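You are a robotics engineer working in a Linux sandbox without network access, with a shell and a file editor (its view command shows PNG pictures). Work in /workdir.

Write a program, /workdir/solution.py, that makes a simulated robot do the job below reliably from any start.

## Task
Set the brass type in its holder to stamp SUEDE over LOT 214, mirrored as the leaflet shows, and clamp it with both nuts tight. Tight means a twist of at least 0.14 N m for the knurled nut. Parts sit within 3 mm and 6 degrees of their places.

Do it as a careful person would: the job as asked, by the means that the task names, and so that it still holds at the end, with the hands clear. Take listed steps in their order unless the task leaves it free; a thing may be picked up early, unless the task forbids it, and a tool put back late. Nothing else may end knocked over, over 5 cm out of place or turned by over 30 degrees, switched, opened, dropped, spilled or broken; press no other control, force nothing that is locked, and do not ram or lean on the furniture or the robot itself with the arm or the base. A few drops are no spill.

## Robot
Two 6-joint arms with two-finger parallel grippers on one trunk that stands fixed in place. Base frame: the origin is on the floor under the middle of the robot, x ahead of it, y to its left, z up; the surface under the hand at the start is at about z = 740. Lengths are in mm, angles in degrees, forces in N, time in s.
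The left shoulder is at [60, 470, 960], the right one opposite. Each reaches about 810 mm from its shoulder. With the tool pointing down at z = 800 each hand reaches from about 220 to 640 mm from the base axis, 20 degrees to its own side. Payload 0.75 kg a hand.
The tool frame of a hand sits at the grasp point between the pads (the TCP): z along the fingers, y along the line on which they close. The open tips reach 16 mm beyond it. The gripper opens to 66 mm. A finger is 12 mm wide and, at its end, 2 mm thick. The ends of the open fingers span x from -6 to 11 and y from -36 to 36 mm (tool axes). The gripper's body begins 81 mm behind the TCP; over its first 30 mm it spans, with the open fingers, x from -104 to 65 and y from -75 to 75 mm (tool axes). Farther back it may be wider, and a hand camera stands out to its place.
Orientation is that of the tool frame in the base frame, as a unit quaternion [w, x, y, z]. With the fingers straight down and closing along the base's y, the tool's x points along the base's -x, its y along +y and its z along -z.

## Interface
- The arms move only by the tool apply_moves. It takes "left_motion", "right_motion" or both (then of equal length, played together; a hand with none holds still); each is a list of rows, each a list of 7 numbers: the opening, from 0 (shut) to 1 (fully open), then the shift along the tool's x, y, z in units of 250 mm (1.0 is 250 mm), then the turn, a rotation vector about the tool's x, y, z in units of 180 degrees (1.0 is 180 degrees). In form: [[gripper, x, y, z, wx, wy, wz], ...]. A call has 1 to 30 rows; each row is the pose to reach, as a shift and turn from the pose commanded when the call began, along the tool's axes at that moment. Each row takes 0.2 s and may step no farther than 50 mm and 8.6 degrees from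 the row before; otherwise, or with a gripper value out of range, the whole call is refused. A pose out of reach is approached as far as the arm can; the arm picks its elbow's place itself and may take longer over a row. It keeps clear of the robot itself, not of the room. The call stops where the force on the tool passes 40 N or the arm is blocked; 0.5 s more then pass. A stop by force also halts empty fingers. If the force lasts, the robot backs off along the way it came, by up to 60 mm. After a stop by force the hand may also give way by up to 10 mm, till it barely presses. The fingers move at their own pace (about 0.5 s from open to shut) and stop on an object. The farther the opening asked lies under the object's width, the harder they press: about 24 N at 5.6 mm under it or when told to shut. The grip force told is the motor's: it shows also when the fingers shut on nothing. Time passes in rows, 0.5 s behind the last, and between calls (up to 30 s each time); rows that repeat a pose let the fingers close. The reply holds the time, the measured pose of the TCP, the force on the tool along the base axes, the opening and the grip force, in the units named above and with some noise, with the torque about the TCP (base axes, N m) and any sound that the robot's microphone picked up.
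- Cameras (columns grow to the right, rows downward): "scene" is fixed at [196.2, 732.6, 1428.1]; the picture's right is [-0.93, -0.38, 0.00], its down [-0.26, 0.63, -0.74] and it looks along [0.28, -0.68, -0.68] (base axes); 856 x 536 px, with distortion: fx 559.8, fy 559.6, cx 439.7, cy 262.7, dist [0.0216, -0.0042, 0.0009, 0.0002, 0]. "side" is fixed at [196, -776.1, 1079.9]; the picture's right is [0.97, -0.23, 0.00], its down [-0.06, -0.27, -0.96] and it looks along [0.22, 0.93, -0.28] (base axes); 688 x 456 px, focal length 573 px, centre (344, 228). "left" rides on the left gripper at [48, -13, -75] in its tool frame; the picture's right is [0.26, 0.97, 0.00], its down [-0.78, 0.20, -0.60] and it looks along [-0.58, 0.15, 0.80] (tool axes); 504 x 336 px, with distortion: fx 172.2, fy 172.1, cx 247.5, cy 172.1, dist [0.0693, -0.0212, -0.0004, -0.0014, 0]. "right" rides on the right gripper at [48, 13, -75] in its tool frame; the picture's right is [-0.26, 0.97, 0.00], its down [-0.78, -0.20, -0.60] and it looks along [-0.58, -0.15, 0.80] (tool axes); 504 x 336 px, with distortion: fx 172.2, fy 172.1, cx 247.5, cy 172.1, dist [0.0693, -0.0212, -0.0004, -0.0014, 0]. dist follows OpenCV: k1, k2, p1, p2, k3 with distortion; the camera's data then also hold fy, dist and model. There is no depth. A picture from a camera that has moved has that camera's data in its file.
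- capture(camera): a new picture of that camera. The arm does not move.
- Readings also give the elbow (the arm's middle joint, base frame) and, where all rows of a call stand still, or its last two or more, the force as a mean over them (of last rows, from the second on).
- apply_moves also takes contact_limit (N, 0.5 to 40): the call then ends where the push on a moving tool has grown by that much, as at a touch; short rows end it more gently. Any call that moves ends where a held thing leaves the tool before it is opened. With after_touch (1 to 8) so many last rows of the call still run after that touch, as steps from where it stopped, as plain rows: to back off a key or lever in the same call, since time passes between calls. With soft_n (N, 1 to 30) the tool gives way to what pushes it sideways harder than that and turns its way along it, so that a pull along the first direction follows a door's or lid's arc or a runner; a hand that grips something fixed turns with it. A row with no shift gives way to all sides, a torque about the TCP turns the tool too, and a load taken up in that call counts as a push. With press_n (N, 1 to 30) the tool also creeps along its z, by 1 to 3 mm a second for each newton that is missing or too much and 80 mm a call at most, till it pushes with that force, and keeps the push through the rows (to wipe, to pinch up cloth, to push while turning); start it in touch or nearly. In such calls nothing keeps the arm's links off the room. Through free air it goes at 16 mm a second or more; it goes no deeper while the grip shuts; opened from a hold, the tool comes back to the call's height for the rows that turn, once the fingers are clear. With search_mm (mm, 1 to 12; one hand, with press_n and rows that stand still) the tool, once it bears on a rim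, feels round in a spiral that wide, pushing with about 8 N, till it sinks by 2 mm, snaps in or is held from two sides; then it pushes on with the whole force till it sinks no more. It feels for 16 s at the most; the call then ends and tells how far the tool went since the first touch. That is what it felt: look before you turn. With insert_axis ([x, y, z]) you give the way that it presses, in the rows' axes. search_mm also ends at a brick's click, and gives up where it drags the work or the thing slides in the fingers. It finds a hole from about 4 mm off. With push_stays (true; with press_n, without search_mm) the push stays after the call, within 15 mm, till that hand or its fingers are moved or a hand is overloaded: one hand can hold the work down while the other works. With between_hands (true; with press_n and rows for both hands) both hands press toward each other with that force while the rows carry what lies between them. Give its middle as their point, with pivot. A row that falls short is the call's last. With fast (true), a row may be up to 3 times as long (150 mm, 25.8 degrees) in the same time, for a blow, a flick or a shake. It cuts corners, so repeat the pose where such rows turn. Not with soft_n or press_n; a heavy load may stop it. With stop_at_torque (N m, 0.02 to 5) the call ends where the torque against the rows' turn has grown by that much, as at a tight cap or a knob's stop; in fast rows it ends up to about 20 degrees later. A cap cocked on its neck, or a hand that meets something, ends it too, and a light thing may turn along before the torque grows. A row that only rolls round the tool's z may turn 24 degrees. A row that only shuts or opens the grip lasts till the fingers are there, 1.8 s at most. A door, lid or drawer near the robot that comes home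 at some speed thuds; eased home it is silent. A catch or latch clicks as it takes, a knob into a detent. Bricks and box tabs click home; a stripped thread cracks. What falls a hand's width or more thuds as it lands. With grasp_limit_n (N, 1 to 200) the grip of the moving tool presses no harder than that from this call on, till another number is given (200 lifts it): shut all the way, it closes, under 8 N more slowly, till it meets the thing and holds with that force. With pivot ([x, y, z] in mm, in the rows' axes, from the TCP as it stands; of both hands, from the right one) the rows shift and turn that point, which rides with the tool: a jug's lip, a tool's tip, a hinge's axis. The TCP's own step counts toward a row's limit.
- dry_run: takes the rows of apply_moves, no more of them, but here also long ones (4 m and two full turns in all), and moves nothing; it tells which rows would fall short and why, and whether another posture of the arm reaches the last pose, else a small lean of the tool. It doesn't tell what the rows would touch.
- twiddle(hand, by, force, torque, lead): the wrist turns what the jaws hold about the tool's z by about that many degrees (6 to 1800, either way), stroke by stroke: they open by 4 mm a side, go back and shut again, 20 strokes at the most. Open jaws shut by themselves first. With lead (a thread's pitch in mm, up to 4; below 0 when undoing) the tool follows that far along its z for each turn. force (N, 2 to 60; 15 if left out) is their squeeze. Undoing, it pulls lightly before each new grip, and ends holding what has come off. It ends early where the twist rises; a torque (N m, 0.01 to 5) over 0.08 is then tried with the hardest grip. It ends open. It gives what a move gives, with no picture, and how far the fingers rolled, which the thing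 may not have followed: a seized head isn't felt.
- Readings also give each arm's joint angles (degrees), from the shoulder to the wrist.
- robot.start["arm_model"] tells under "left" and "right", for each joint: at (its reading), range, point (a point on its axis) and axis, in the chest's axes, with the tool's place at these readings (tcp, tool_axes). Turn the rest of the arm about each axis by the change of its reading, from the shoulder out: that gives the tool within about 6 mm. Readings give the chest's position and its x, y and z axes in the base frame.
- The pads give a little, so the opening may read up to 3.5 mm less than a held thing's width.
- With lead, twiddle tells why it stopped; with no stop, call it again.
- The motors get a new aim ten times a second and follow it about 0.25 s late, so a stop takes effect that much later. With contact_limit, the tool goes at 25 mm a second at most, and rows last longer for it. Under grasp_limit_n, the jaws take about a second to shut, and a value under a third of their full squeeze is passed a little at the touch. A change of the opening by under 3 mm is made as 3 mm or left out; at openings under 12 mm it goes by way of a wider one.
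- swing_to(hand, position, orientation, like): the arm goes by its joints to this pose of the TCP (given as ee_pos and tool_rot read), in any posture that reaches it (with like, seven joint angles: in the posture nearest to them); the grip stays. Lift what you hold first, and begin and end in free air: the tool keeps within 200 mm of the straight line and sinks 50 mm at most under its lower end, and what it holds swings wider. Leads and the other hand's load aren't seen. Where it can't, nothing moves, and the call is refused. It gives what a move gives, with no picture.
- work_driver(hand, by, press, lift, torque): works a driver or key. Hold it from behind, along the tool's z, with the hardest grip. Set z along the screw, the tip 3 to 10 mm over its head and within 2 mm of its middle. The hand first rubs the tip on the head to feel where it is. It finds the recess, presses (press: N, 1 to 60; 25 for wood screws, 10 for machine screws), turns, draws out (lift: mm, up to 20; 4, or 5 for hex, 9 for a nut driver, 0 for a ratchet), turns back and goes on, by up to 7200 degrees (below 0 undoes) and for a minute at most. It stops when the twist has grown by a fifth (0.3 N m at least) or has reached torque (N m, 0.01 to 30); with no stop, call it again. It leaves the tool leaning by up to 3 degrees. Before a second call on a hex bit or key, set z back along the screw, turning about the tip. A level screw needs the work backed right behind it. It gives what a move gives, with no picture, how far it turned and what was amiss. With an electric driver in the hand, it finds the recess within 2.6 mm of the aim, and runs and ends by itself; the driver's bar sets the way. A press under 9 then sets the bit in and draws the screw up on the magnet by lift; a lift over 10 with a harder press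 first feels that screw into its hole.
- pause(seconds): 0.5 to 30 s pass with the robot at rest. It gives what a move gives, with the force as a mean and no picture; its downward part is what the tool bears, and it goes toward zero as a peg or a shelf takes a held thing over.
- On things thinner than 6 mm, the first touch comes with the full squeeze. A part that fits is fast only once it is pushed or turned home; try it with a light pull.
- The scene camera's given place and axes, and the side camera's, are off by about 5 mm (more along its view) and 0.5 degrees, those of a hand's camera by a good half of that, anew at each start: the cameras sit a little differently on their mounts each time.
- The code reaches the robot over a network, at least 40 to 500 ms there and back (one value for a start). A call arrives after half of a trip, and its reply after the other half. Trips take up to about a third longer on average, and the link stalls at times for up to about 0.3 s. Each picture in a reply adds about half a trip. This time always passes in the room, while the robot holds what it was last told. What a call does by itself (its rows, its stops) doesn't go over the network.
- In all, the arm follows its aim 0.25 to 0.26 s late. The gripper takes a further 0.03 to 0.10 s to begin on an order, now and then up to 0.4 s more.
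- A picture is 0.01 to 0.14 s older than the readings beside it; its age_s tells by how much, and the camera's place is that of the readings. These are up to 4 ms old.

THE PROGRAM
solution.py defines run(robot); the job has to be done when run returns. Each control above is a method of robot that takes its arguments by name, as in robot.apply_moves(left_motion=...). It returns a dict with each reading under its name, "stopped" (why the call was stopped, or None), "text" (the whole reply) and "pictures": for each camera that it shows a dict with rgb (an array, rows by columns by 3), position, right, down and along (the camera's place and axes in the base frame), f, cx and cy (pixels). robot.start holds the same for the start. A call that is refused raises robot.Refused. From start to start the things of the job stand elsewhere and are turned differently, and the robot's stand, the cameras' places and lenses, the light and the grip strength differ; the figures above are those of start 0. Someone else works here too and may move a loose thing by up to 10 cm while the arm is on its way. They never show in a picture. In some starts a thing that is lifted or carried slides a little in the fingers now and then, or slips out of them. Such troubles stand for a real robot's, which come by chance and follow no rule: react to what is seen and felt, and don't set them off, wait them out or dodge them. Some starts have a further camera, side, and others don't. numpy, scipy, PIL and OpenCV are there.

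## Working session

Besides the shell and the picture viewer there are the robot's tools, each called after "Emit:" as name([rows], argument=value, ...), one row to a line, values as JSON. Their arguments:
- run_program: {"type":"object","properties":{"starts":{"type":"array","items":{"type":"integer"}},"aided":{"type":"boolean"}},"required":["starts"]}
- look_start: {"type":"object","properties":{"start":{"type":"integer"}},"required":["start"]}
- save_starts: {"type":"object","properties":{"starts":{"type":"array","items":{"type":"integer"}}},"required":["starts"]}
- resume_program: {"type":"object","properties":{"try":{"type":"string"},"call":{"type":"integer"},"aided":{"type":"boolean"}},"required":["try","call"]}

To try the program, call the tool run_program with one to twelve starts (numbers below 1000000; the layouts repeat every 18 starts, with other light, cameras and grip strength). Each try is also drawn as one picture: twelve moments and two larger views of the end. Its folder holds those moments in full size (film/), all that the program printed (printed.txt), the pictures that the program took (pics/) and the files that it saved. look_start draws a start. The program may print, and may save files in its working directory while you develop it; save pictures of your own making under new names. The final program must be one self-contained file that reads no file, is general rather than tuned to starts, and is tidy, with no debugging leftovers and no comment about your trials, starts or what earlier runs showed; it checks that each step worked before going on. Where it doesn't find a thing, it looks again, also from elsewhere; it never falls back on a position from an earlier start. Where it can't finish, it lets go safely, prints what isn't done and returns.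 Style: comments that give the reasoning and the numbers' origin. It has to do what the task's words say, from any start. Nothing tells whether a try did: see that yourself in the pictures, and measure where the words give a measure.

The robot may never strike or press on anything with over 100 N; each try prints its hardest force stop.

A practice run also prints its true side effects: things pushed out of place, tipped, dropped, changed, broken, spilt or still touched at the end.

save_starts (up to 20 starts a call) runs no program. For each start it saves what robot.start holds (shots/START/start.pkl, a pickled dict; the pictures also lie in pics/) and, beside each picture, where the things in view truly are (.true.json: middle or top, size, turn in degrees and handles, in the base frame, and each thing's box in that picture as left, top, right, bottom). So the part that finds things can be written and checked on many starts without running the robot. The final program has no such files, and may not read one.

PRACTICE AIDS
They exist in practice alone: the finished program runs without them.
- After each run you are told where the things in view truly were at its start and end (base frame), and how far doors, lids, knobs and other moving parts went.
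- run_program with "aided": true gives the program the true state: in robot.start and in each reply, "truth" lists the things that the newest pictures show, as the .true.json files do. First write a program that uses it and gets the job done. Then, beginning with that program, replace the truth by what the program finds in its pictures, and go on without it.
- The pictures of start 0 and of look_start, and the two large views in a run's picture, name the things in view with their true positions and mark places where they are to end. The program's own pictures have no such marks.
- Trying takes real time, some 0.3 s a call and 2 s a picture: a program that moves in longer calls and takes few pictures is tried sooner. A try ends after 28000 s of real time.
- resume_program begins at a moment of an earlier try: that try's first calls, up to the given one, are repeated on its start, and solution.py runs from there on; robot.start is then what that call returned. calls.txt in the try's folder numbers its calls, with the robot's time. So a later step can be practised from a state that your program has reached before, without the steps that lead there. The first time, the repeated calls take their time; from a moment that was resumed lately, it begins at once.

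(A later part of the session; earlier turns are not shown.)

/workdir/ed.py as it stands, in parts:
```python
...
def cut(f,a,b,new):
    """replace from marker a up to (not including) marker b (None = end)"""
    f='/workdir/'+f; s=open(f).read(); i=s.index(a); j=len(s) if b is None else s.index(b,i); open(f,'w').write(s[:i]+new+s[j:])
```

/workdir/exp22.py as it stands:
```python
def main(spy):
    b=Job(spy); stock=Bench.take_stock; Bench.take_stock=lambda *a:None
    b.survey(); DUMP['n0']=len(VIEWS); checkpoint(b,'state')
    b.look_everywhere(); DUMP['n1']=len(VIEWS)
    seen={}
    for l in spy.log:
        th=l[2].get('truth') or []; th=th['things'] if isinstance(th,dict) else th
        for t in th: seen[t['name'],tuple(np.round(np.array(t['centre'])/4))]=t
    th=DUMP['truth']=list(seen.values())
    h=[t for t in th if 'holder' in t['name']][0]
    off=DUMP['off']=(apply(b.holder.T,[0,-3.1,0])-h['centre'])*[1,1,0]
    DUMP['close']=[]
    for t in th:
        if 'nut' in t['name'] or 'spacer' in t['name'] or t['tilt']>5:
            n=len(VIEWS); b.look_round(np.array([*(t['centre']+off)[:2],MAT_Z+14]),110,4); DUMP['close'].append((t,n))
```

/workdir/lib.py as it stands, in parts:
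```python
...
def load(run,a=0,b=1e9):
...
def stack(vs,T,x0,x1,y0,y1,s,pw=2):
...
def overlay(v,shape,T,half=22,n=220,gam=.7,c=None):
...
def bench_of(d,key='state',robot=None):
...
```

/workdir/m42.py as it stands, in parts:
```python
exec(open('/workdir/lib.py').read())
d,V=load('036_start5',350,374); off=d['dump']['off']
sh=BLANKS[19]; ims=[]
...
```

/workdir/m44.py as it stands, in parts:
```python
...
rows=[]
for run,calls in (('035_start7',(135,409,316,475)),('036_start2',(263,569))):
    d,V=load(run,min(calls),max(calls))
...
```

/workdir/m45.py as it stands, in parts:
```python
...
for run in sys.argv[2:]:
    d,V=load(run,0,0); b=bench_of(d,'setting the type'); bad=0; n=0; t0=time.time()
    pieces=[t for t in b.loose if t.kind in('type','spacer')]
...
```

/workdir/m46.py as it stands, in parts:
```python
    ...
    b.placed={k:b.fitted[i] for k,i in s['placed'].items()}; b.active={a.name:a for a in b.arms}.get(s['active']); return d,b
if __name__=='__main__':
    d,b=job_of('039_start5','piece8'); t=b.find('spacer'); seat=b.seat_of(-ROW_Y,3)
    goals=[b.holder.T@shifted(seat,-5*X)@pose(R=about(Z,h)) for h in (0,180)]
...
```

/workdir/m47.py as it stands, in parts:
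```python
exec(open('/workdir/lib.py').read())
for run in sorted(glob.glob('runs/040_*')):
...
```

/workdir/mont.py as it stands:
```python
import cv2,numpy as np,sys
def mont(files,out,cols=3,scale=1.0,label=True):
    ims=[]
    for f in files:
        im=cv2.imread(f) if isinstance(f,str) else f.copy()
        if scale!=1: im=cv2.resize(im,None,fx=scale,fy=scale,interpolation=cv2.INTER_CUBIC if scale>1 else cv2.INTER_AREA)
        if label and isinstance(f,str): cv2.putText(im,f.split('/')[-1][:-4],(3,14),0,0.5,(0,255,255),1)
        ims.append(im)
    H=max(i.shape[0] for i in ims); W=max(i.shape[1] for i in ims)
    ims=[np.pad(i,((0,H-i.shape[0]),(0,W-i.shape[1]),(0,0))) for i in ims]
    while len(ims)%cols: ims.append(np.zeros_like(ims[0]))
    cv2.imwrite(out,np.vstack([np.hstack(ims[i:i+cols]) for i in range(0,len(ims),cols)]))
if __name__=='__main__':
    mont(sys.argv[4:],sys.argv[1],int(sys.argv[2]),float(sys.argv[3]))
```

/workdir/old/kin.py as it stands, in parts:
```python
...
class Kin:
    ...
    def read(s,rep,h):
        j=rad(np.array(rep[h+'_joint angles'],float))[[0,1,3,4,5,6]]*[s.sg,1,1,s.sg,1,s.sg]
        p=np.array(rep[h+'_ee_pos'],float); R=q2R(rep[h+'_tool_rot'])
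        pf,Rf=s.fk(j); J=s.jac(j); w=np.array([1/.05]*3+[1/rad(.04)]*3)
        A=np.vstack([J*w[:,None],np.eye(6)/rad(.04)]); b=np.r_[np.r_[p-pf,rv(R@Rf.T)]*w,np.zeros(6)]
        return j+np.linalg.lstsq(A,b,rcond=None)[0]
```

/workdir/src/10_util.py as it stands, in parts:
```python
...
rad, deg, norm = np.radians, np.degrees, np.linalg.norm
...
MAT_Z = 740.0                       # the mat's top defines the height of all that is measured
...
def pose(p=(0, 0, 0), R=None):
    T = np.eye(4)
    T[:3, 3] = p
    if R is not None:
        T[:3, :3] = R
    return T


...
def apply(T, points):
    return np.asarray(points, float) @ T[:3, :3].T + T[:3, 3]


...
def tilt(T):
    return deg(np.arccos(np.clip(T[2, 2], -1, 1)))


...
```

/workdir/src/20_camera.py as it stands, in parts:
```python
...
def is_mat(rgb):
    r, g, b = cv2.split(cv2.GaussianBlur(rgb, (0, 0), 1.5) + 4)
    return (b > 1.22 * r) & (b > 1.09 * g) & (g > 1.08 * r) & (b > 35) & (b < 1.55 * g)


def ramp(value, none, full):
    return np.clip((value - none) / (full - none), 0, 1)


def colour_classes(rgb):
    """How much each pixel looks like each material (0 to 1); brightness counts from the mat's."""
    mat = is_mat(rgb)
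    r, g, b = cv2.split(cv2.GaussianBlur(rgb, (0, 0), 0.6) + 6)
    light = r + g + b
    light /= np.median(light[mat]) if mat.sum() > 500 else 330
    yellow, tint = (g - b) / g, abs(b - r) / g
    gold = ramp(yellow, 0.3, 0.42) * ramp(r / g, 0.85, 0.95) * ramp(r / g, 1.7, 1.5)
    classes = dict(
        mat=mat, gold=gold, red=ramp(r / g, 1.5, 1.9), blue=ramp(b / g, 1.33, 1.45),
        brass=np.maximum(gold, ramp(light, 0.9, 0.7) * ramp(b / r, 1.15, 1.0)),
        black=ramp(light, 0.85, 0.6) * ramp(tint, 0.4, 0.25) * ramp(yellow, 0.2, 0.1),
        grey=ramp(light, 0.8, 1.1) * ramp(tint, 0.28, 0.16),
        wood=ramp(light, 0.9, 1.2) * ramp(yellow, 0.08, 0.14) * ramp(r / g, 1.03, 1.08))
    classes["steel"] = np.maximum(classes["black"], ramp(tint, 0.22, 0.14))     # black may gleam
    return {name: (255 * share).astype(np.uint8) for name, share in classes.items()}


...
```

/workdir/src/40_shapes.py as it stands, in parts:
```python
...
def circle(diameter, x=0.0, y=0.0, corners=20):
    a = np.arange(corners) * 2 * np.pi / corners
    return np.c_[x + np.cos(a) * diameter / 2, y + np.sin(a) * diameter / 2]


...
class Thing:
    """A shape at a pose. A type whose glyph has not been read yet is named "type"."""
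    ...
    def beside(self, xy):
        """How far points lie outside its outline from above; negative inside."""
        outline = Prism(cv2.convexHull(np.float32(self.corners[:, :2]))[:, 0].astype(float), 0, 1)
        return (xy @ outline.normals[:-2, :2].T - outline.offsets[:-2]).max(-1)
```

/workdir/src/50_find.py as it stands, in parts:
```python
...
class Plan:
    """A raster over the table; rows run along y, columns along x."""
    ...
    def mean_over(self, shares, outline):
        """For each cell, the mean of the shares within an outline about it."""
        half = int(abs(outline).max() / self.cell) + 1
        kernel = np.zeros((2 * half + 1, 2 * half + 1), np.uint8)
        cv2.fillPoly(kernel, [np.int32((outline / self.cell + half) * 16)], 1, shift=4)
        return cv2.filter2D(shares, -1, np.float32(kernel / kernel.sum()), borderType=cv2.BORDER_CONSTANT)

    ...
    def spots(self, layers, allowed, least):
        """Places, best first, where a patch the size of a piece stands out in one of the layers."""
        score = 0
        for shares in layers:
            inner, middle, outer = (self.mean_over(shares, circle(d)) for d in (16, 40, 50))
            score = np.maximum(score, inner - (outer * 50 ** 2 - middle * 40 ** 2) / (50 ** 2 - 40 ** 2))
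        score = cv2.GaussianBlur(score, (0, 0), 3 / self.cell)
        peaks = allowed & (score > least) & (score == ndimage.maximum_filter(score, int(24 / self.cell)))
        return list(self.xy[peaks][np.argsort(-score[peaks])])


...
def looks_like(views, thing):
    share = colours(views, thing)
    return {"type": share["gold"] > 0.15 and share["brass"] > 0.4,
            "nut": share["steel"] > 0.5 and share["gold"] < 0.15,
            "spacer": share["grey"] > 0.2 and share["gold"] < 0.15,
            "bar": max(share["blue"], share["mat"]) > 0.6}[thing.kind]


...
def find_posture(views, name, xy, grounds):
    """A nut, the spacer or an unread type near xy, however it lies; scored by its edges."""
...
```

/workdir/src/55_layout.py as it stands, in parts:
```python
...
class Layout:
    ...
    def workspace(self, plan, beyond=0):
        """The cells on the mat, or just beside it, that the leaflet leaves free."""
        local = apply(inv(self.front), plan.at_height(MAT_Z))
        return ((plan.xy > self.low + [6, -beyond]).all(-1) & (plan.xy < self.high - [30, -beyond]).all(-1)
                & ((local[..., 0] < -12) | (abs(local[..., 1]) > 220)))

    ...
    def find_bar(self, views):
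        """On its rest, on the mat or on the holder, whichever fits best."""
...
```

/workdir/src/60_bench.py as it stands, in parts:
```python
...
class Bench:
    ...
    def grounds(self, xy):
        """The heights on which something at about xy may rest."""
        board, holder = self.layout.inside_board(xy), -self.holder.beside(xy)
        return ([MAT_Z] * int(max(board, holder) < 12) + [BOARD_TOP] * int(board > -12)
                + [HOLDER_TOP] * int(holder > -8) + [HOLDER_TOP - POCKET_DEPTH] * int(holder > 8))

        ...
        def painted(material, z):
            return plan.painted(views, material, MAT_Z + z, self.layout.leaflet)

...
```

```bash
cd /workdir
cat > m48.py <<'EOF'
exec(open('/workdir/lib.py').read())
RUNS=[r[5:] for r in sorted(glob.glob('runs/04[01]_*'))]+['035_start4','035_start7','036_start1','036_start2','036_start3','036_start5','036_start6','036_start8','036_start17','039_start0','039_start2','039_start5','039_start17']
def survey_of(run,more=False):
    d,_=load(run,0,0); D=d['dump']
    n0=D.get('n0',20); last=d['views'][(D['n1'] if more else n0)-1]['call']
    d,V=load(run,0,last); D=d['dump']
    key='state' if 'state' in D else 'setting the type'
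    b=bench_of(d,key); seen={}
    for l in d['log'][:last+1]:
        th=l[2].get('truth') or []; th=th['things'] if isinstance(th,dict) else th
        for t in th: seen[t['name'],tuple(np.round(np.array(t['centre'])/4))]=t
    th=list(seen.values())
    h=[t for t in th if 'holder' in t['name']][0]
    off=(apply(b.holder.T,[0,-3.1,0])-h['centre'])*[1,1,0]
    for t in th: t['at']=np.array(t['centre'])+off
    return d,b,V,th
if __name__=='__main__':
    for run in RUNS:
        try: d,b,V,th=survey_of(run)
        except Exception as e: print(run,'ERR',repr(e)); continue
        print(run,len(V),[(t['name'][:8],t['at'].round().tolist(),t['tilt']) for t in th if 'nut' in t['name'] or 'spacer' in t['name']], len(th))
EOF
python3 m48.py
```

```text
040_start21 20 [('spacer b', [563.0, 283.0, 750.0], 0), ('knurled ', [437.0, 300.0, 754.0], 0), ('knurled ', [344.0, -289.0, 744.0], 0)] 16
040_start24 20 [('spacer b', [611.0, 440.0, 750.0], 0), ('knurled ', [434.0, 241.0, 750.0], 90), ('knurled ', [580.0, -91.0, 744.0], 0)] 16
040_start26 20 [('spacer b', [339.0, 207.0, 744.0], 90), ('knurled ', [333.0, 104.0, 744.0], 0), ('knurled ', [542.0, -244.0, 744.0], 0)] 16
040_start27 20 [('spacer b', [538.0, 305.0, 750.0], 0), ('knurled ', [314.0, 277.0, 744.0], 0), ('knurled ', [300.0, -123.0, 744.0], 0)] 16
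040_start28 20 [('spacer b', [376.0, 115.0, 750.0], 0), ('knurled ', [606.0, 434.0, 744.0], 0), ('knurled ', [341.0, 26.0, 744.0], 0)] 16
040_start29 20 [('spacer b', [364.0, 212.0, 750.0], 0), ('knurled ', [350.0, 442.0, 744.0], 0), ('knurled ', [568.0, -127.0, 744.0], 0)] 16
041_start18 20 [('spacer b', [466.0, 338.0, 750.0], 104), ('knurled ', [449.0, 444.0, 751.0], 50), ('knurled ', [370.0, -273.0, 744.0], 0)] 16
041_start30 20 [('spacer b', [378.0, 15.0, 750.0], 0), ('knurled ', [432.0, 339.0, 754.0], 0), ('knurled ', [556.0, -129.0, 744.0], 0)] 16
041_start31 20 [('spacer b', [317.0, 292.0, 750.0], 0), ('knurled ', [413.0, 468.0, 744.0], 0), ('knurled ', [470.0, -255.0, 744.0], 0)] 16
041_start32 20 [('spacer b', [264.0, 34.0, 750.0], 0), ('knurled ', [492.0, 208.0, 744.0], 0), ('knurled ', [278.0, -379.0, 744.0], 0)] 16
041_start33 20 [('spacer b', [506.0, 47.0, 750.0], 0), ('knurled ', [455.0, 284.0, 744.0], 0), ('knurled ', [496.0, -101.0, 754.0], 0)] 16
041_start34 20 [('spacer b', [506.0, 162.0, 750.0], 0), ('knurled ', [290.0, 151.0, 744.0], 0), ('knurled ', [503.0, -227.0, 744.0], 0)] 16
035_start4 20 [('spacer b', [400.0, 282.0, 760.0], 0), ('knurled ', [289.0, 420.0, 744.0], 0), ('knurled ', [527.0, -68.0, 744.0], 0)] 16
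035_start7 20 [('spacer b', [456.0, 388.0, 760.0], 0), ('knurled ', [613.0, 468.0, 744.0], 0), ('knurled ', [491.0, -173.0, 744.0], 0)] 16
036_start1 20 [('spacer b', [563.0, 334.0, 750.0], 0), ('knurled ', [349.0, 393.0, 744.0], 0), ('knurled ', [333.0, -159.0, 744.0], 0)] 16
036_start2 20 [('spacer b', [614.0, 230.0, 750.0], 0), ('knurled ', [275.0, 128.0, 744.0], 0), ('knurled ', [295.0, 17.0, 744.0], 0)] 16
036_start3 ERR IndexError('list index out of range')
036_start5 20 [('spacer b', [420.0, 337.0, 760.0], 0), ('knurled ', [584.0, 222.0, 744.0], 0), ('knurled ', [561.0, -185.0, 744.0], 0)] 16
036_start6 ERR IndexError('list index out of range')
036_start8 ERR IndexError('list index out of range')
036_start17 ERR IndexError('list index out of range')
039_start0 20 [('spacer b', [466.0, 338.0, 750.0], 104), ('knurled ', [449.0, 444.0, 751.0], 50), ('knurled ', [370.0, -273.0, 744.0], 0)] 16
039_start2 20 [('spacer b', [614.0, 230.0, 750.0], 0), ('knurled ', [275.0, 128.0, 744.0], 0), ('knurled ', [295.0, 17.0, 744.0], 0)] 16
039_start5 20 [('spacer b', [420.0, 337.0, 760.0], 0), ('knurled ', [584.0, 222.0, 744.0], 0), ('knurled ', [561.0, -185.0, 744.0], 0)] 16
039_start17 20 [('spacer b', [548.0, 413.0, 760.0], 0), ('knurled ', [693.0, 324.0, 744.0], 0), ('knurled ', [383.0, -174.0, 744.0], 0)] 16
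```

```bash
cd /workdir && sed -i "s/'036_start3','036_start5','036_start6','036_start8','036_start17',/'036_start5',/" m48.py && cat > m49.py <<'EOF'
exec(open('/workdir/m48.py').read().split("if __name__")[0])
ims=[]
for run in sys.argv[1:]:
    d,b,V,th=survey_of(run)
    L=b.layout; x0,y0=L.low-[30,80]; x1,y1=L.high+[0,80]
    im=stack(V,pose([0,0,MAT_Z+8]),x0,x1,y0,y1,1.0,4); im=bgr(im)
    for t in th:
        if 'nut' in t['name'] or 'spacer' in t['name']: cv2.circle(im,(int(t['at'][0]-x0),int(y1-t['at'][1])),24,(0,0,255),1)
    ims.append(cv2.resize(im,(500,900)))
cv2.imwrite('o.png',np.hstack(ims))
EOF
python3 m49.py 041_start18 039_start5 041_start32
```

```text
(no output)
```

View /workdir/o.png

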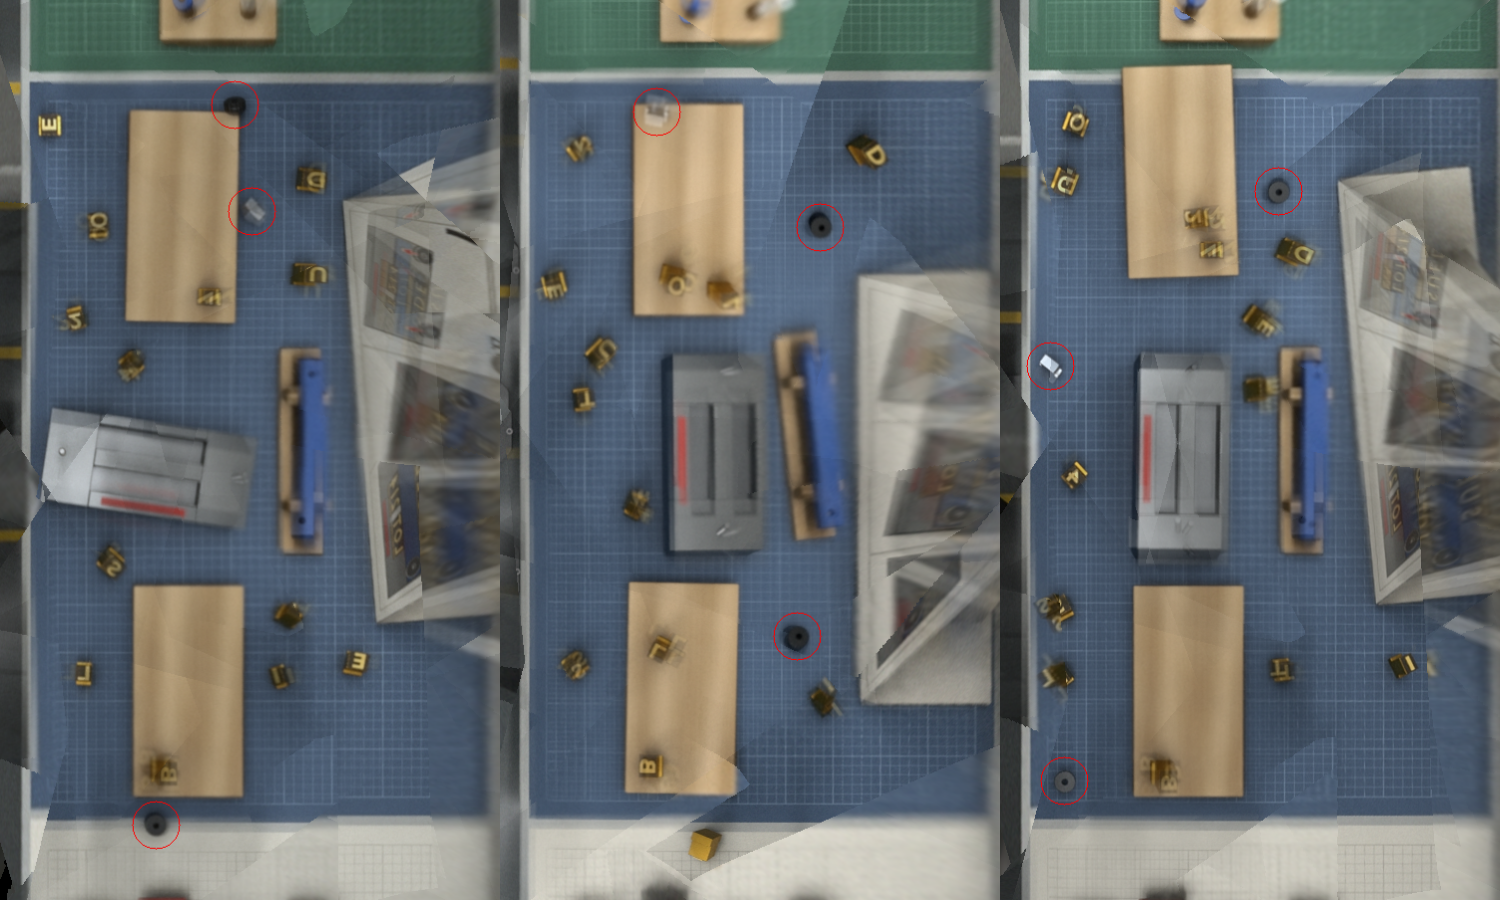

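```bash
cd /workdir && cat > m50.py <<'EOF'
exec(open('/workdir/m48.py').read().split("if __name__")[0])
for run in RUNS:
    d,b,V,th=survey_of(run); L=b.layout
    for v in V:
        r,g,bl=cv2.split(cv2.GaussianBlur(v.rgb,(0,0),.6)+6); mat=is_mat(v.rgb); light=r+g+bl; light/=np.median(light[mat]) if mat.sum()>500 else 330
        tint=abs(bl-r)/g; yellow=(g-bl)/g
        v.classes['dull']=np.maximum(v.classes['black'],(255*ramp(tint,.28,.16)*ramp(light,1.5,1.2)).astype(np.uint8))
        v.classes['odd']=np.maximum(v.classes['black'],(255*ramp(tint,.28,.16)).astype(np.uint8))
    plan=Plan(L.low-[30,80],L.high+[0,80],2.0); free=L.workspace(plan,45)
    for t in (b.holder,b.rest):
        if t: free&=t.beside(plan.xy)>5
    if not b.rest:
        bar=L.find_bar(V); free&=Thing('rest',bar.T).beside(plan.xy)>5
    for t in th:
        if 'brass' in t['name']: free&=norm(plan.xy-t['at'][:2],axis=-1)>18
    P=lambda m,z:plan.painted(V,m,MAT_Z+z,L.leaflet)
    out=[run]
    for name,layers in (('nut',[P('black',z) for z in (5,15)]),('nut',[P('dull',z) for z in (7,17)]),('spacer',[P('grey',z) for z in (9,20,30)]),('spacer',[P('odd',z) for z in (9,20,30)])):
        score=0
        for sh in layers:
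            i,m,o=(plan.mean_over(sh,circle(dd)) for dd in (16,40,50)); score=np.maximum(score,i-(o*2500-m*1600)/900)
        score=cv2.GaussianBlur(score,(0,0),1.5)
        sp=plan.spots(layers,free,.04); sc=[score[tuple(((xy-plan.xy[0,0])/2).round().astype(int)[::-1])] for xy in sp]
        s=''
        for t in th:
            if name in t['name']:
                k=[i for i,xy in enumerate(sp) if norm(xy-t['at'][:2])<12]
                s+=f' {k[0]}:{sc[k[0]]:.2f}' if k else ' MISS'
        out.append(f'{s} /{len(sp)}')
    print(' |'.join(out),flush=True)
EOF
python3 m50.py
```

```text
040_start21 | 1:0.48 0:0.67 /22 | 1:0.82 0:0.88 /47 | 1:0.62 /52 | 2:0.64 /57
040_start24 | 0:0.65 1:0.27 /23 | 1:0.73 0:0.88 /43 | 0:0.57 /42 | 2:0.61 /60
040_start26 | 1:0.32 0:0.86 /28 | 1:0.82 0:0.83 /46 | 0:0.88 /51 | 0:0.86 /54
040_start27 | 1:0.32 0:0.34 /33 | 1:0.86 0:0.86 /44 | 1:0.61 /53 | 2:0.63 /60
040_start28 | 0:0.88 1:0.26 /24 | 0:0.87 1:0.86 /49 | 0:0.64 /44 | 2:0.65 /58
040_start29 | 1:0.49 0:0.81 /20 | 1:0.84 0:0.85 /39 | 3:0.60 /51 | 5:0.62 /57
041_start18 | 0:0.76 1:0.67 /29 | 1:0.75 0:0.79 /46 | 1:0.63 /48 | 0:0.71 /55
041_start30 | 1:0.42 0:0.77 /25 | 1:0.81 0:0.83 /45 | 1:0.61 /43 | 2:0.65 /53
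041_start31 | 1:0.64 0:0.69 /21 | 2:0.42 0:0.84 /42 | 0:0.64 /42 | 0:0.65 /53
041_start32 | 0:0.55 3:0.16 /32 | 0:0.86 1:0.86 /41 | 2:0.49 /45 | 3:0.53 /51
041_start33 | 0:0.76 1:0.62 /28 | 0:0.85 1:0.79 /46 | 0:0.64 /32 | 3:0.60 /51
041_start34 | 4:0.27 0:0.84 /29 | 0:0.86 1:0.84 /45 | 0:0.60 /49 | 3:0.62 /52
035_start4 | 3:0.31 0:0.42 /26 | 0:0.87 1:0.87 /42 | 0:0.61 /51 | 2:0.48 /53
035_start7 | 0:0.86 2:0.24 /29 | 0:0.86 1:0.83 /49 | 0:0.65 /53 | 2:0.64 /56
036_start1 | 1:0.52 0:0.60 /19 | 1:0.84 0:0.85 /41 | 0:0.58 /50 | 3:0.58 /55
036_start2 | 1:0.36 0:0.39 /26 | 0:0.88 1:0.86 /40 | 0:0.60 /50 | 2:0.58 /51
036_start5 | 0:0.84 1:0.83 /24 | 0:0.87 1:0.85 /46 | 4:0.57 /49 | 4:0.58 /48
039_start0 | 0:0.76 1:0.64 /27 | 1:0.74 0:0.80 /46 | 1:0.58 /51 | 1:0.63 /52
039_start2 | 1:0.35 0:0.40 /28 | 0:0.88 1:0.87 /48 | 0:0.60 /47 | 2:0.58 /51
039_start5 | 0:0.84 1:0.82 /22 | 0:0.87 1:0.84 /47 | 4:0.57 /45 | 4:0.58 /46
039_start17 | 0:0.89 1:0.67 /19 | 0:0.88 1:0.87 /48 | 6:0.49 /49 | MISS /55
```

```bash
cd /workdir && cat > m51.py <<'EOF'
exec(open('/workdir/m48.py').read().split("if __name__")[0])
ims=[]
for run in sys.argv[1:]:
    d,b,V,th=survey_of(run); L=b.layout
    plan=Plan(L.low-[30,80],L.high+[0,80],2.0); free=L.workspace(plan,45)
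    for t in (b.holder,b.rest):
        if t: free&=t.beside(plan.xy)>5
    if not b.rest:
        bar=L.find_bar(V); free&=Thing('rest',bar.T).beside(plan.xy)>5
    for t in th:
        if 'brass' in t['name']: free&=norm(plan.xy-t['at'][:2],axis=-1)>18
    P=lambda m,z:plan.painted(V,m,MAT_Z+z,L.leaflet)
    layers=[P('grey',z) for z in (9,20,30)]
    sp=plan.spots(layers,free,.04)[:10]
    im=bgr(np.dstack(layers)*255); im[~free]=im[~free]//2+np.uint8([0,60,0])
    for k,xy in enumerate(sp):
        c=tuple(((xy-plan.xy[0,0])/2).astype(int).tolist()); cv2.circle(im,c,10,(0,0,255)); cv2.putText(im,str(k),(c[0]+8,c[1]-8),0,.4,(0,255,255))
    ims.append(cv2.resize(im,(375,675)))
cv2.imwrite('o.png',np.hstack(ims))
EOF
python3 m51.py 039_start17 039_start5 040_start29 041_start32
```

```text
(no output)
```

View /workdir/o.png

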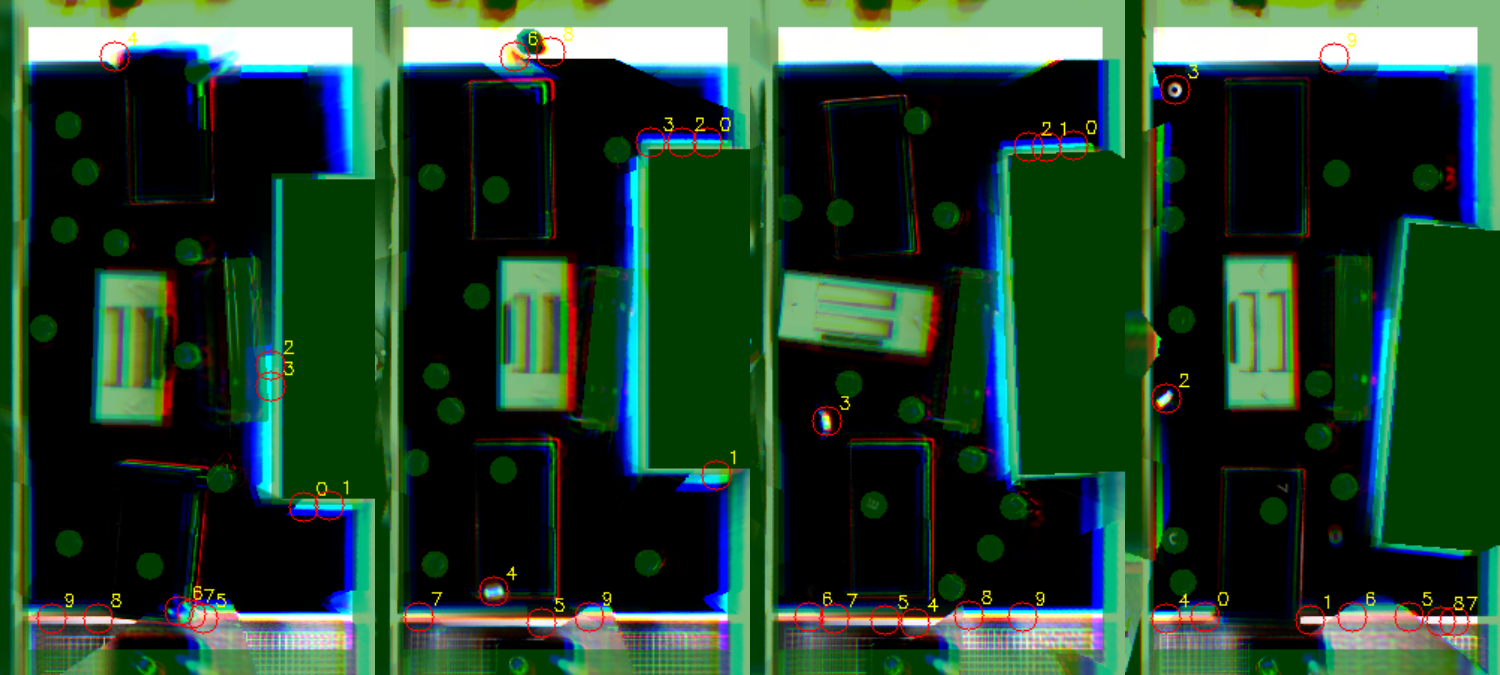

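```bash
cd /workdir && cat > m52.py <<'EOF'
exec(open('/workdir/m48.py').read().split("if __name__")[0])
def closes(run):
    d,_=load(run,0,0); D=d['dump']; b=bench_of(d)
    for t,n in D['close']:
        V=load(run,d['views'][n]['call'],d['views'][n+3]['call'])[1]
        yield b,t,np.array(t['centre'])+D['off'],V
if __name__=='__main__':
  for run in RUNS[:12]:
    for b,t,c,V in closes(run):
        kind='nut' if 'nut' in t['name'] else 'spacer' if 'spacer' in t['name'] else 'type'
        s=f"{run[4:]} {kind:6} tilt {t['tilt']:3}"
        t0=time.time()
        for n in (2,3,4):
            th=find_posture(V[:n],kind,c[:2]+[3,-3],b.grounds(c[:2]))
            s+=f" | {th.score:.2f} {tilt(th.T):3.0f} d{norm(th.at-c):.1f} {'' if looks_like(V[:n],th) else 'UNLIKE'}"
        if kind!='type':
            o={'nut':'spacer','spacer':'nut'}[kind]; th=find_posture(V[:3],o,c[:2],b.grounds(c[:2])); s+=f" || as {o} {th.score:.2f} {looks_like(V[:3],th)}"
        print(s,round(time.time()-t0,1),flush=True)
EOF
python3 m52.py
```

```text
start21 spacer tilt   0 | 0.59   0 d0.4  | 0.53   0 d0.3  | 0.50   0 d0.3  || as nut 0.35 True 0.7
start21 nut    tilt   0 | 0.62   0 d0.6  | 0.62   0 d0.6  | 0.60   0 d0.6  || as spacer 0.22 False 0.5
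start21 nut    tilt   0 | 0.47   0 d0.9  | 0.49   0 d0.9  | 0.47   0 d1.0  || as spacer 0.17 False 0.5
start24 type   tilt  90 | 0.61  90 d0.8  | 0.61  90 d0.8  | 0.62  90 d0.8  1.8
start24 spacer tilt   0 | 0.69   0 d0.4  | 0.67   0 d0.4  | 0.61   0 d0.4  || as nut 0.48 True 0.6
start24 nut    tilt  90 | 0.53  90 d1.0  | 0.52  90 d1.0  | 0.51  90 d1.1  || as spacer 0.24 False 0.5
start24 nut    tilt   0 | 0.65   0 d0.6  | 0.64   0 d0.6  | 0.64   0 d0.6  || as spacer 0.24 False 0.4
start26 spacer tilt  90 | 0.54  90 d1.1  | 0.58  90 d0.9  | 0.57  90 d0.8  || as nut 0.25 True 0.6
start26 nut    tilt   0 | 0.58   0 d0.9  | 0.59   0 d0.8  | 0.60   0 d0.8  || as spacer 0.24 False 0.5
start26 nut    tilt   0 | 0.65   0 d0.9  | 0.63   0 d0.8  | 0.64   0 d0.8  || as spacer 0.19 False 0.4
start27 spacer tilt   0 | 0.63   0 d0.1  | 0.63   0 d0.2  | 0.61   0 d0.2  || as nut 0.50 True 0.6
start27 nut    tilt   0 | 0.70   0 d0.6  | 0.66   0 d0.6  | 0.67   0 d0.6  || as spacer 0.23 False 0.4
start27 nut    tilt   0 | 0.62   0 d0.7  | 0.65   0 d0.7  | 0.66   0 d0.6  || as spacer 0.27 True 0.5
start28 spacer tilt   0 | 0.49   0 d0.7  | 0.52   0 d0.7  | 0.50   0 d0.7  || as nut 0.36 True 0.6
start28 type   tilt  90 | 0.51  90 d0.9  | 0.54  90 d0.8  | 0.53  90 d0.7  1.7
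start28 nut    tilt   0 | 0.55   0 d0.5  | 0.54   0 d0.6  | 0.54   0 d0.6  || as spacer 0.20 True 0.5
start28 nut    tilt   0 | 0.59   0 d1.1  | 0.60   0 d1.0  | 0.63   0 d1.0  || as spacer 0.18 False 0.4
start29 type   tilt  90 | 0.60  90 d0.7  | 0.62  90 d0.7  | 0.62  90 d0.6  1.6
start29 spacer tilt   0 | 0.58   0 d1.0  | 0.57   0 d1.1  | 0.56   0 d1.2  || as nut 0.34 True 0.6
start29 nut    tilt   0 | 0.69   0 d1.4  | 0.67   0 d1.4  | 0.68   0 d1.3  || as spacer 0.22 False 0.4
start29 nut    tilt   0 | 0.62   0 d0.6  | 0.66   0 d0.6  | 0.67   0 d0.5  || as spacer 0.21 False 0.5
start18 spacer tilt 104 | 0.48 104 d0.2  | 0.49 104 d0.1  | 0.45 104 d0.2  || as nut 0.41 True 0.6
start18 nut    tilt  50 | 0.39  52 d1.5  | 0.41  53 d1.9  | 0.41  53 d1.6  || as spacer 0.15 False 0.5
start18 nut    tilt   0 | 0.12  90 d16.4  | 0.11  90 d14.0  | 0.11   0 d13.4  || as spacer 0.14 True 0.4
start30 spacer tilt   0 | 0.68   0 d0.2  | 0.67   0 d0.2  | 0.66   0 d0.2  || as nut 0.32 True 0.6
start30 type   tilt  90 | 0.73  90 d0.8  | 0.72  90 d0.7  | 0.71  90 d0.7  1.7
start30 nut    tilt   0 | 0.72   0 d0.8  | 0.73   0 d0.8  | 0.74   0 d0.7  || as spacer 0.15 False 0.4
start30 nut    tilt   0 | 0.65   0 d0.7  | 0.66   0 d0.7  | 0.67   0 d0.7  || as spacer 0.25 False 0.4
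start31 spacer tilt   0 | 0.48   0 d0.9  | 0.46   0 d1.0  | 0.45   0 d0.9  || as nut 0.36 True 0.6
start31 nut    tilt   0 | 0.14  90 d8.3  | 0.17  37 d3.5  | 0.20   2 d4.6  || as spacer 0.25 True 0.4
start31 nut    tilt   0 | 0.11   0 d12.1  | 0.28  47 d5.0  | 0.16  90 d15.3  || as spacer 0.18 True 0.4
start32 spacer tilt   0 | 0.63   0 d1.0  | 0.65   0 d0.9  | 0.63   0 d1.0  || as nut 0.52 True 0.6
start32 nut    tilt   0 | 0.56   0 d0.8  | 0.56   0 d0.7  | 0.56   0 d0.8  || as spacer 0.22 False 0.4
start32 nut    tilt   0 | 0.56   0 d1.1  | 0.57   0 d1.1  | 0.59   0 d1.1  || as spacer 0.21 False 0.4
start33 spacer tilt   0 | 0.63   0 d0.5  | 0.64   0 d0.5  | 0.62   0 d0.5  || as nut 0.49 True 0.6
start33 nut    tilt   0 | 0.61   0 d0.5  | 0.61   0 d0.5  | 0.60   0 d0.5  || as spacer 0.18 False 0.5
start33 nut    tilt   0 | 0.62   0 d0.5  | 0.64   0 d0.5  | 0.63   0 d0.5  || as spacer 0.27 True 0.6
start34 spacer tilt   0 | 0.56   0 d1.0  | 0.61   0 d0.9  | 0.63   0 d0.9  || as nut 0.51 True 0.7
start34 type   tilt  90 | 0.63  90 d0.8  | 0.69  90 d0.7  | 0.69  90 d0.7  1.8
start34 nut    tilt   0 | 0.63   0 d0.8  | 0.65   0 d0.8  | 0.65   0 d0.8  || as spacer 0.24 False 0.5
start34 nut    tilt   0 | 0.65   0 d1.0  | 0.67   0 d1.0  | 0.70   0 d1.0  || as spacer 0.20 False 0.5
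```

```bash
cd /workdir && python3 - <<'EOF'
import re
s=open('src/20_camera.py').read()
s=s.replace('''    yellow, tint = (g - b) / g, abs(b - r) / g
''','''    yellow, tint = (g - b) / g, np.ptp([r, g, b], axis=0) / g
''')
s=s.replace('''        black=ramp(light, 0.85, 0.6) * ramp(tint, 0.4, 0.25) * ramp(yellow, 0.2, 0.1),
        grey=''','''        steel=np.maximum(ramp(light, 0.85, 0.6) * ramp(tint, 0.4, 0.25) * ramp(yellow, 0.2, 0.1),
                         ramp(light, 1.45, 1.15) * ramp(tint, 0.28, 0.16)),     # black, or gleaming
        grey=''')
s=s.replace('''    classes["steel"] = np.maximum(classes["black"], ramp(tint, 0.22, 0.14))     # black may gleam
''','')
open('src/20_camera.py','w').write(s)
EOF
cat > m53.py <<'EOF'
exec(open('/workdir/m52.py').read().split("if __name__")[0])
rows=[]
for run in ('041_start31','041_start18','040_start27','041_start32'):
    for b,t,c,V in closes(run):
        if 'brass' in t['name']: continue
        r=[]
        for v in V[:3]:
            r.append(overlay(v,None,pose(c),26,100))
            w=copy.copy(v); w.rgb=np.dstack([v.classes['steel'],v.classes['grey'],v.classes['grey']]).astype(np.float32); r.append(overlay(w,None,pose(c),26,100,1))
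        rows.append(np.hstack(r))
cv2.imwrite('o.png',np.hstack([np.vstack(rows[:6]),np.vstack(rows[6:])]))
EOF
python3 m53.py; python3 m52.py | grep -v ' type ' | cut -c6-
```

```text
21 spacer tilt   0 | 0.59   0 d0.4  | 0.53   0 d0.3  | 0.50   0 d0.3  || as nut 0.35 False 0.6
21 nut    tilt   0 | 0.62   0 d0.6  | 0.62   0 d0.6  | 0.60   0 d0.6  || as spacer 0.22 False 0.5
21 nut    tilt   0 | 0.47   0 d0.9  | 0.49   0 d0.9  | 0.47   0 d1.0  || as spacer 0.17 False 0.5
24 spacer tilt   0 | 0.69   0 d0.4  | 0.67   0 d0.4  | 0.61   0 d0.4  || as nut 0.34 False 0.6
24 nut    tilt  90 | 0.53  90 d1.0  | 0.51  90 d1.0  | 0.51  90 d1.1  || as spacer 0.24 False 0.6
24 nut    tilt   0 | 0.65   0 d0.6  | 0.64   0 d0.6  | 0.64   0 d0.6  || as spacer 0.24 False 0.5
26 spacer tilt  90 | 0.54  90 d1.1  | 0.58  90 d0.9  | 0.57  90 d0.8  || as nut 0.26 False 0.6
26 nut    tilt   0 | 0.58   0 d0.9  | 0.59   0 d0.8  | 0.60   0 d0.8  || as spacer 0.24 False 0.5
26 nut    tilt   0 | 0.65   0 d0.9  | 0.63   0 d0.8  | 0.64   0 d0.8  || as spacer 0.19 False 0.5
27 spacer tilt   0 | 0.63   0 d0.1  | 0.63   0 d0.2  | 0.61   0 d0.2  || as nut 0.50 False 0.6
27 nut    tilt   0 | 0.70   0 d0.6  | 0.66   0 d0.6  | 0.67   0 d0.6  || as spacer 0.23 False 0.4
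27 nut    tilt   0 | 0.62   0 d0.7  | 0.65   0 d0.7  | 0.66   0 d0.6  || as spacer 0.27 True 0.5
28 spacer tilt   0 | 0.49   0 d0.7  | 0.52   0 d0.7  | 0.50   0 d0.7  || as nut 0.18 False 0.6
28 nut    tilt   0 | 0.55   0 d0.5  | 0.54   0 d0.6  | 0.54   0 d0.6  || as spacer 0.20 True 0.5
28 nut    tilt   0 | 0.59   0 d1.1  | 0.60   0 d1.0  | 0.63   0 d1.0  || as spacer 0.18 False 0.5
29 spacer tilt   0 | 0.58   0 d1.0  | 0.57   0 d1.1  | 0.56   0 d1.2  || as nut 0.36 False 0.6
29 nut    tilt   0 | 0.69   0 d1.4  | 0.67   0 d1.4  | 0.68   0 d1.3  || as spacer 0.22 False 0.5
29 nut    tilt   0 | 0.62   0 d0.6  | 0.66   0 d0.6  | 0.67   0 d0.5  || as spacer 0.21 False 0.5
18 spacer tilt 104 | 0.48 104 d0.2  | 0.49 104 d0.1  | 0.45 104 d0.2  || as nut 0.36 False 0.6
18 nut    tilt  50 | 0.39  52 d1.5  | 0.41  53 d1.9  | 0.41  53 d1.6  || as spacer 0.15 False 0.6
18 nut    tilt   0 | 0.48   0 d0.6  | 0.47   0 d0.6  | 0.45   0 d0.6  || as spacer 0.14 True 0.5
30 spacer tilt   0 | 0.68   0 d0.2  | 0.67   0 d0.2  | 0.66   0 d0.2  || as nut 0.25 False 0.6
30 nut    tilt   0 | 0.72   0 d0.8  | 0.73   0 d0.8  | 0.74   0 d0.7  || as spacer 0.15 False 0.5
30 nut    tilt   0 | 0.65   0 d0.7  | 0.66   0 d0.7  | 0.67   0 d0.7  || as spacer 0.25 False 0.5
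31 spacer tilt   0 | 0.48   0 d0.9  | 0.46   0 d1.0  | 0.45   0 d0.9  || as nut 0.38 False 0.6
31 nut    tilt   0 | 0.43   0 d0.6  | 0.44   0 d0.5  | 0.44   0 d0.5  || as spacer 0.25 True 0.5
31 nut    tilt   0 | 0.68   0 d0.9  | 0.68   0 d0.9  | 0.69   0 d0.9  || as spacer 0.18 True 0.5
32 spacer tilt   0 | 0.63   0 d1.0  | 0.65   0 d0.9  | 0.63   0 d1.0  || as nut 0.52 False 0.6
32 nut    tilt   0 | 0.56   0 d0.8  | 0.56   0 d0.7  | 0.56   0 d0.8  || as spacer 0.22 False 0.5
32 nut    tilt   0 | 0.56   0 d1.1  | 0.57   0 d1.1  | 0.59   0 d1.1  || as spacer 0.21 False 0.5
33 spacer tilt   0 | 0.63   0 d0.5  | 0.64   0 d0.5  | 0.62   0 d0.5  || as nut 0.27 False 0.6
33 nut    tilt   0 | 0.61   0 d0.5  | 0.61   0 d0.5  | 0.60   0 d0.5  || as spacer 0.18 False 0.5
33 nut    tilt   0 | 0.62   0 d0.5  | 0.64   0 d0.5  | 0.63   0 d0.5  || as spacer 0.27 True 0.6
34 spacer tilt   0 | 0.56   0 d1.0  | 0.61   0 d0.9  | 0.63   0 d0.9  || as nut 0.51 False 0.6
34 nut    tilt   0 | 0.63   0 d0.8  | 0.65   0 d0.8  | 0.65   0 d0.8  || as spacer 0.24 False 0.5
34 nut    tilt   0 | 0.65   0 d1.0  | 0.67   0 d1.0  | 0.70   0 d1.0  || as spacer 0.20 False 0.5Traceback (most recent call last):
  File "/workdir/m53.py", line 1, in <module>
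    exec(open('/workdir/m52.py').read().split("if __name__")[0])
    ~~~~^^^^^^^^^^^^^^^^^^^^^^^^^^^^^^^^^^^^^^^^^^^^^^^^^^^^^^^^
  File "<string>", line 1
    exec(open('/workdir/m48.py').read().split("
                                              ^
SyntaxError: unterminated string literal (detected at line 1)
```

View /workdir/o.png

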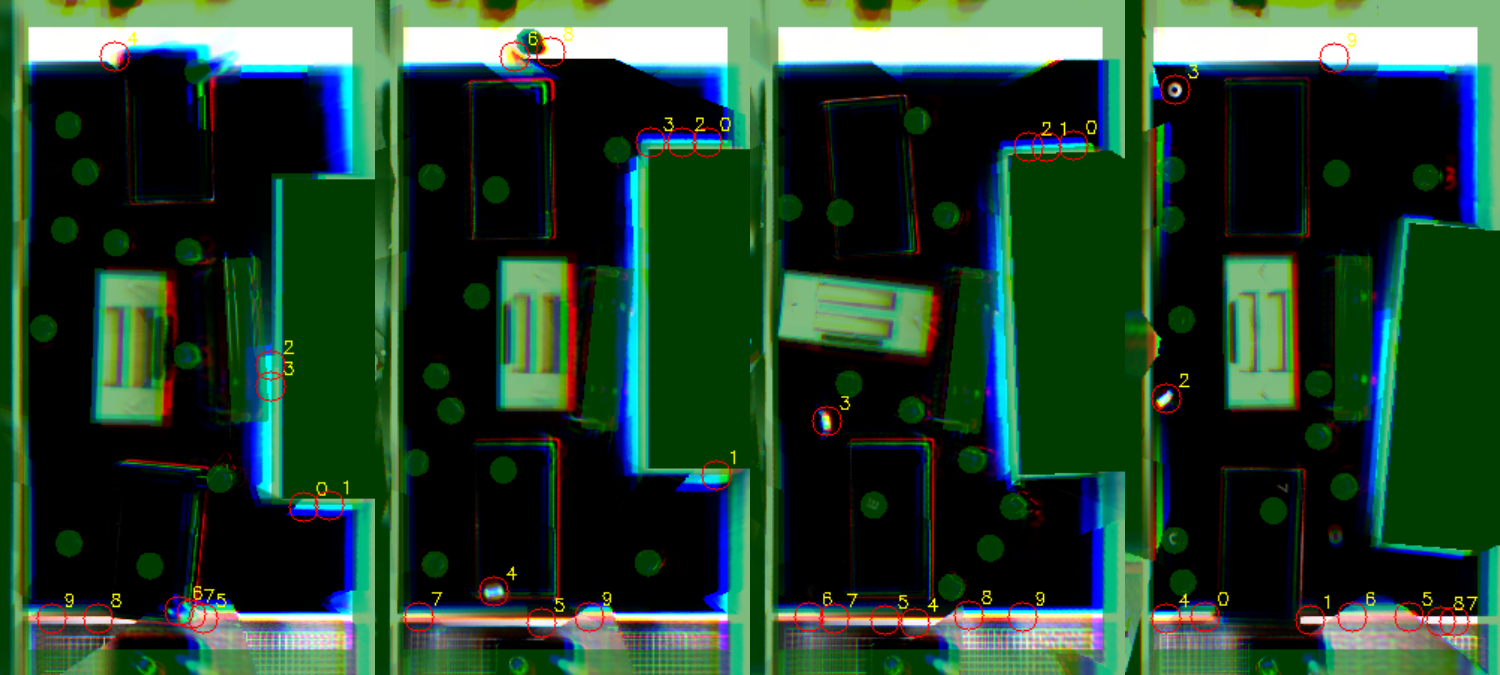

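```bash
cd /workdir && python3 - <<'EOF'
from ed import *
cut('src/50_find.py','''        score = 0
        for shares in layers:''','''        score = cv2.GaussianBlur(score''','''        score, ring = 0, circle(44, corners=16)
        for shares in layers:
            round_it = np.array([self.mean_over(shares, circle(10, *xy)) for xy in ring])
            strip = np.minimum(round_it[:8], round_it[8:]).max(0)       # goes on at both sides
            score = np.maximum(score, self.mean_over(shares, circle(16)) - np.maximum(round_it.mean(0), strip))
''')
EOF
sed -n '/def spots/,/return list/p' src/50_find.py; cat ed.py
cat > m50.py <<'EOF'
exec(open('/workdir/m48.py').read().split("if __"+"name__")[0])
for run in RUNS:
    d,b,V,th=survey_of(run); L=b.layout
    plan=Plan(L.low-[30,80],L.high+[0,80],2.0); free=L.workspace(plan,45)
    for t in (b.holder,b.rest):
        if t: free&=t.beside(plan.xy)>5
    if not b.rest:
        bar=L.find_bar(V); free&=Thing('rest',bar.T).beside(plan.xy)>5
    free0=free.copy()
    for t in th:
        if 'brass' in t['name']: free&=norm(plan.xy-t['at'][:2],axis=-1)>18
    P=lambda m,z:plan.painted(V,m,MAT_Z+z,L.leaflet)
    out=[run]
    for name,layers,fr,least in (('brass',[(P('gold',12)+P('brass',12))/2],free0,.1),('nut',[P('steel',z) for z in (7,17)],free,.15),('spacer',[P('grey',z) for z in (9,20,30)],free,.06)):
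        sp=plan.spots(layers,fr,least)
        ks=[]
        for t in th:
            if name in t['name']:
                k=[i for i,xy in enumerate(sp) if norm(xy-t['at'][:2])<14]
                ks.append(k[0] if k else 99)
        out.append(f'{name} {sorted(ks)[-2:]} /{len(sp)}')
    print(' | '.join(out),flush=True)
EOF
python3 m50.py
```

```text
    def spots(self, layers, allowed, least):
        """Places, best first, where a patch the size of a piece stands out in one of the layers."""
        score, ring = 0, circle(44, corners=16)
        for shares in layers:
            round_it = np.array([self.mean_over(shares, circle(10, *xy)) for xy in ring])
            strip = np.minimum(round_it[:8], round_it[8:]).max(0)       # goes on at both sides
            score = np.maximum(score, self.mean_over(shares, circle(16)) - np.maximum(round_it.mean(0), strip))
        score = cv2.GaussianBlur(score, (0, 0), 3 / self.cell)
        peaks = allowed & (score > least) & (score == ndimage.maximum_filter(score, int(24 / self.cell)))
        return list(self.xy[peaks][np.argsort(-score[peaks])])
def sub(f,a,b,c=1):
    f='/workdir/'+f; s=open(f).read(); assert a in s,(f,a); open(f,'w').write(s.replace(a,b,c))
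def cut(f,a,b,new):
    """replace from marker a up to (not including) marker b (None = end)"""
    f='/workdir/'+f; s=open(f).read(); i=s.index(a); j=len(s) if b is None else s.index(b,i); open(f,'w').write(s[:i]+new+s[j:])
040_start21 | brass [11, 12] /15 | nut [0, 1] /15 | spacer [0] /40
040_start24 | brass [11, 12] /16 | nut [0, 1] /12 | spacer [0] /35
040_start26 | brass [11, 12] /15 | nut [0, 1] /8 | spacer [0] /38
040_start27 | brass [11, 12] /15 | nut [0, 1] /8 | spacer [1] /34
040_start28 | brass [11, 12] /15 | nut [0, 1] /7 | spacer [0] /34
040_start29 | brass [11, 12] /15 | nut [0, 1] /9 | spacer [1] /34
041_start18 | brass [11, 14] /17 | nut [0, 1] /9 | spacer [0] /28
041_start30 | brass [11, 12] /17 | nut [0, 1] /12 | spacer [0] /38
041_start31 | brass [11, 12] /15 | nut [0, 1] /11 | spacer [0] /32
041_start32 | brass [11, 12] /16 | nut [0, 1] /6 | spacer [3] /28
041_start33 | brass [11, 12] /17 | nut [0, 1] /13 | spacer [0] /22
041_start34 | brass [10, 11] /16 | nut [0, 1] /10 | spacer [0] /32
035_start4 | brass [11, 12] /16 | nut [0, 1] /8 | spacer [0] /32
035_start7 | brass [11, 12] /15 | nut [0, 1] /10 | spacer [0] /46
036_start1 | brass [11, 12] /15 | nut [0, 1] /13 | spacer [0] /34
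036_start2 | brass [11, 12] /14 | nut [0, 1] /5 | spacer [0] /37
036_start5 | brass [11, 12] /15 | nut [0, 1] /10 | spacer [1] /39
039_start0 | brass [11, 14] /17 | nut [0, 1] /6 | spacer [1] /36
039_start2 | brass [11, 12] /14 | nut [0, 1] /5 | spacer [0] /38
039_start5 | brass [11, 12] /15 | nut [0, 1] /10 | spacer [1] /41
039_start17 | brass [11, 12] /17 | nut [0, 1] /16 | spacer [1] /40
```

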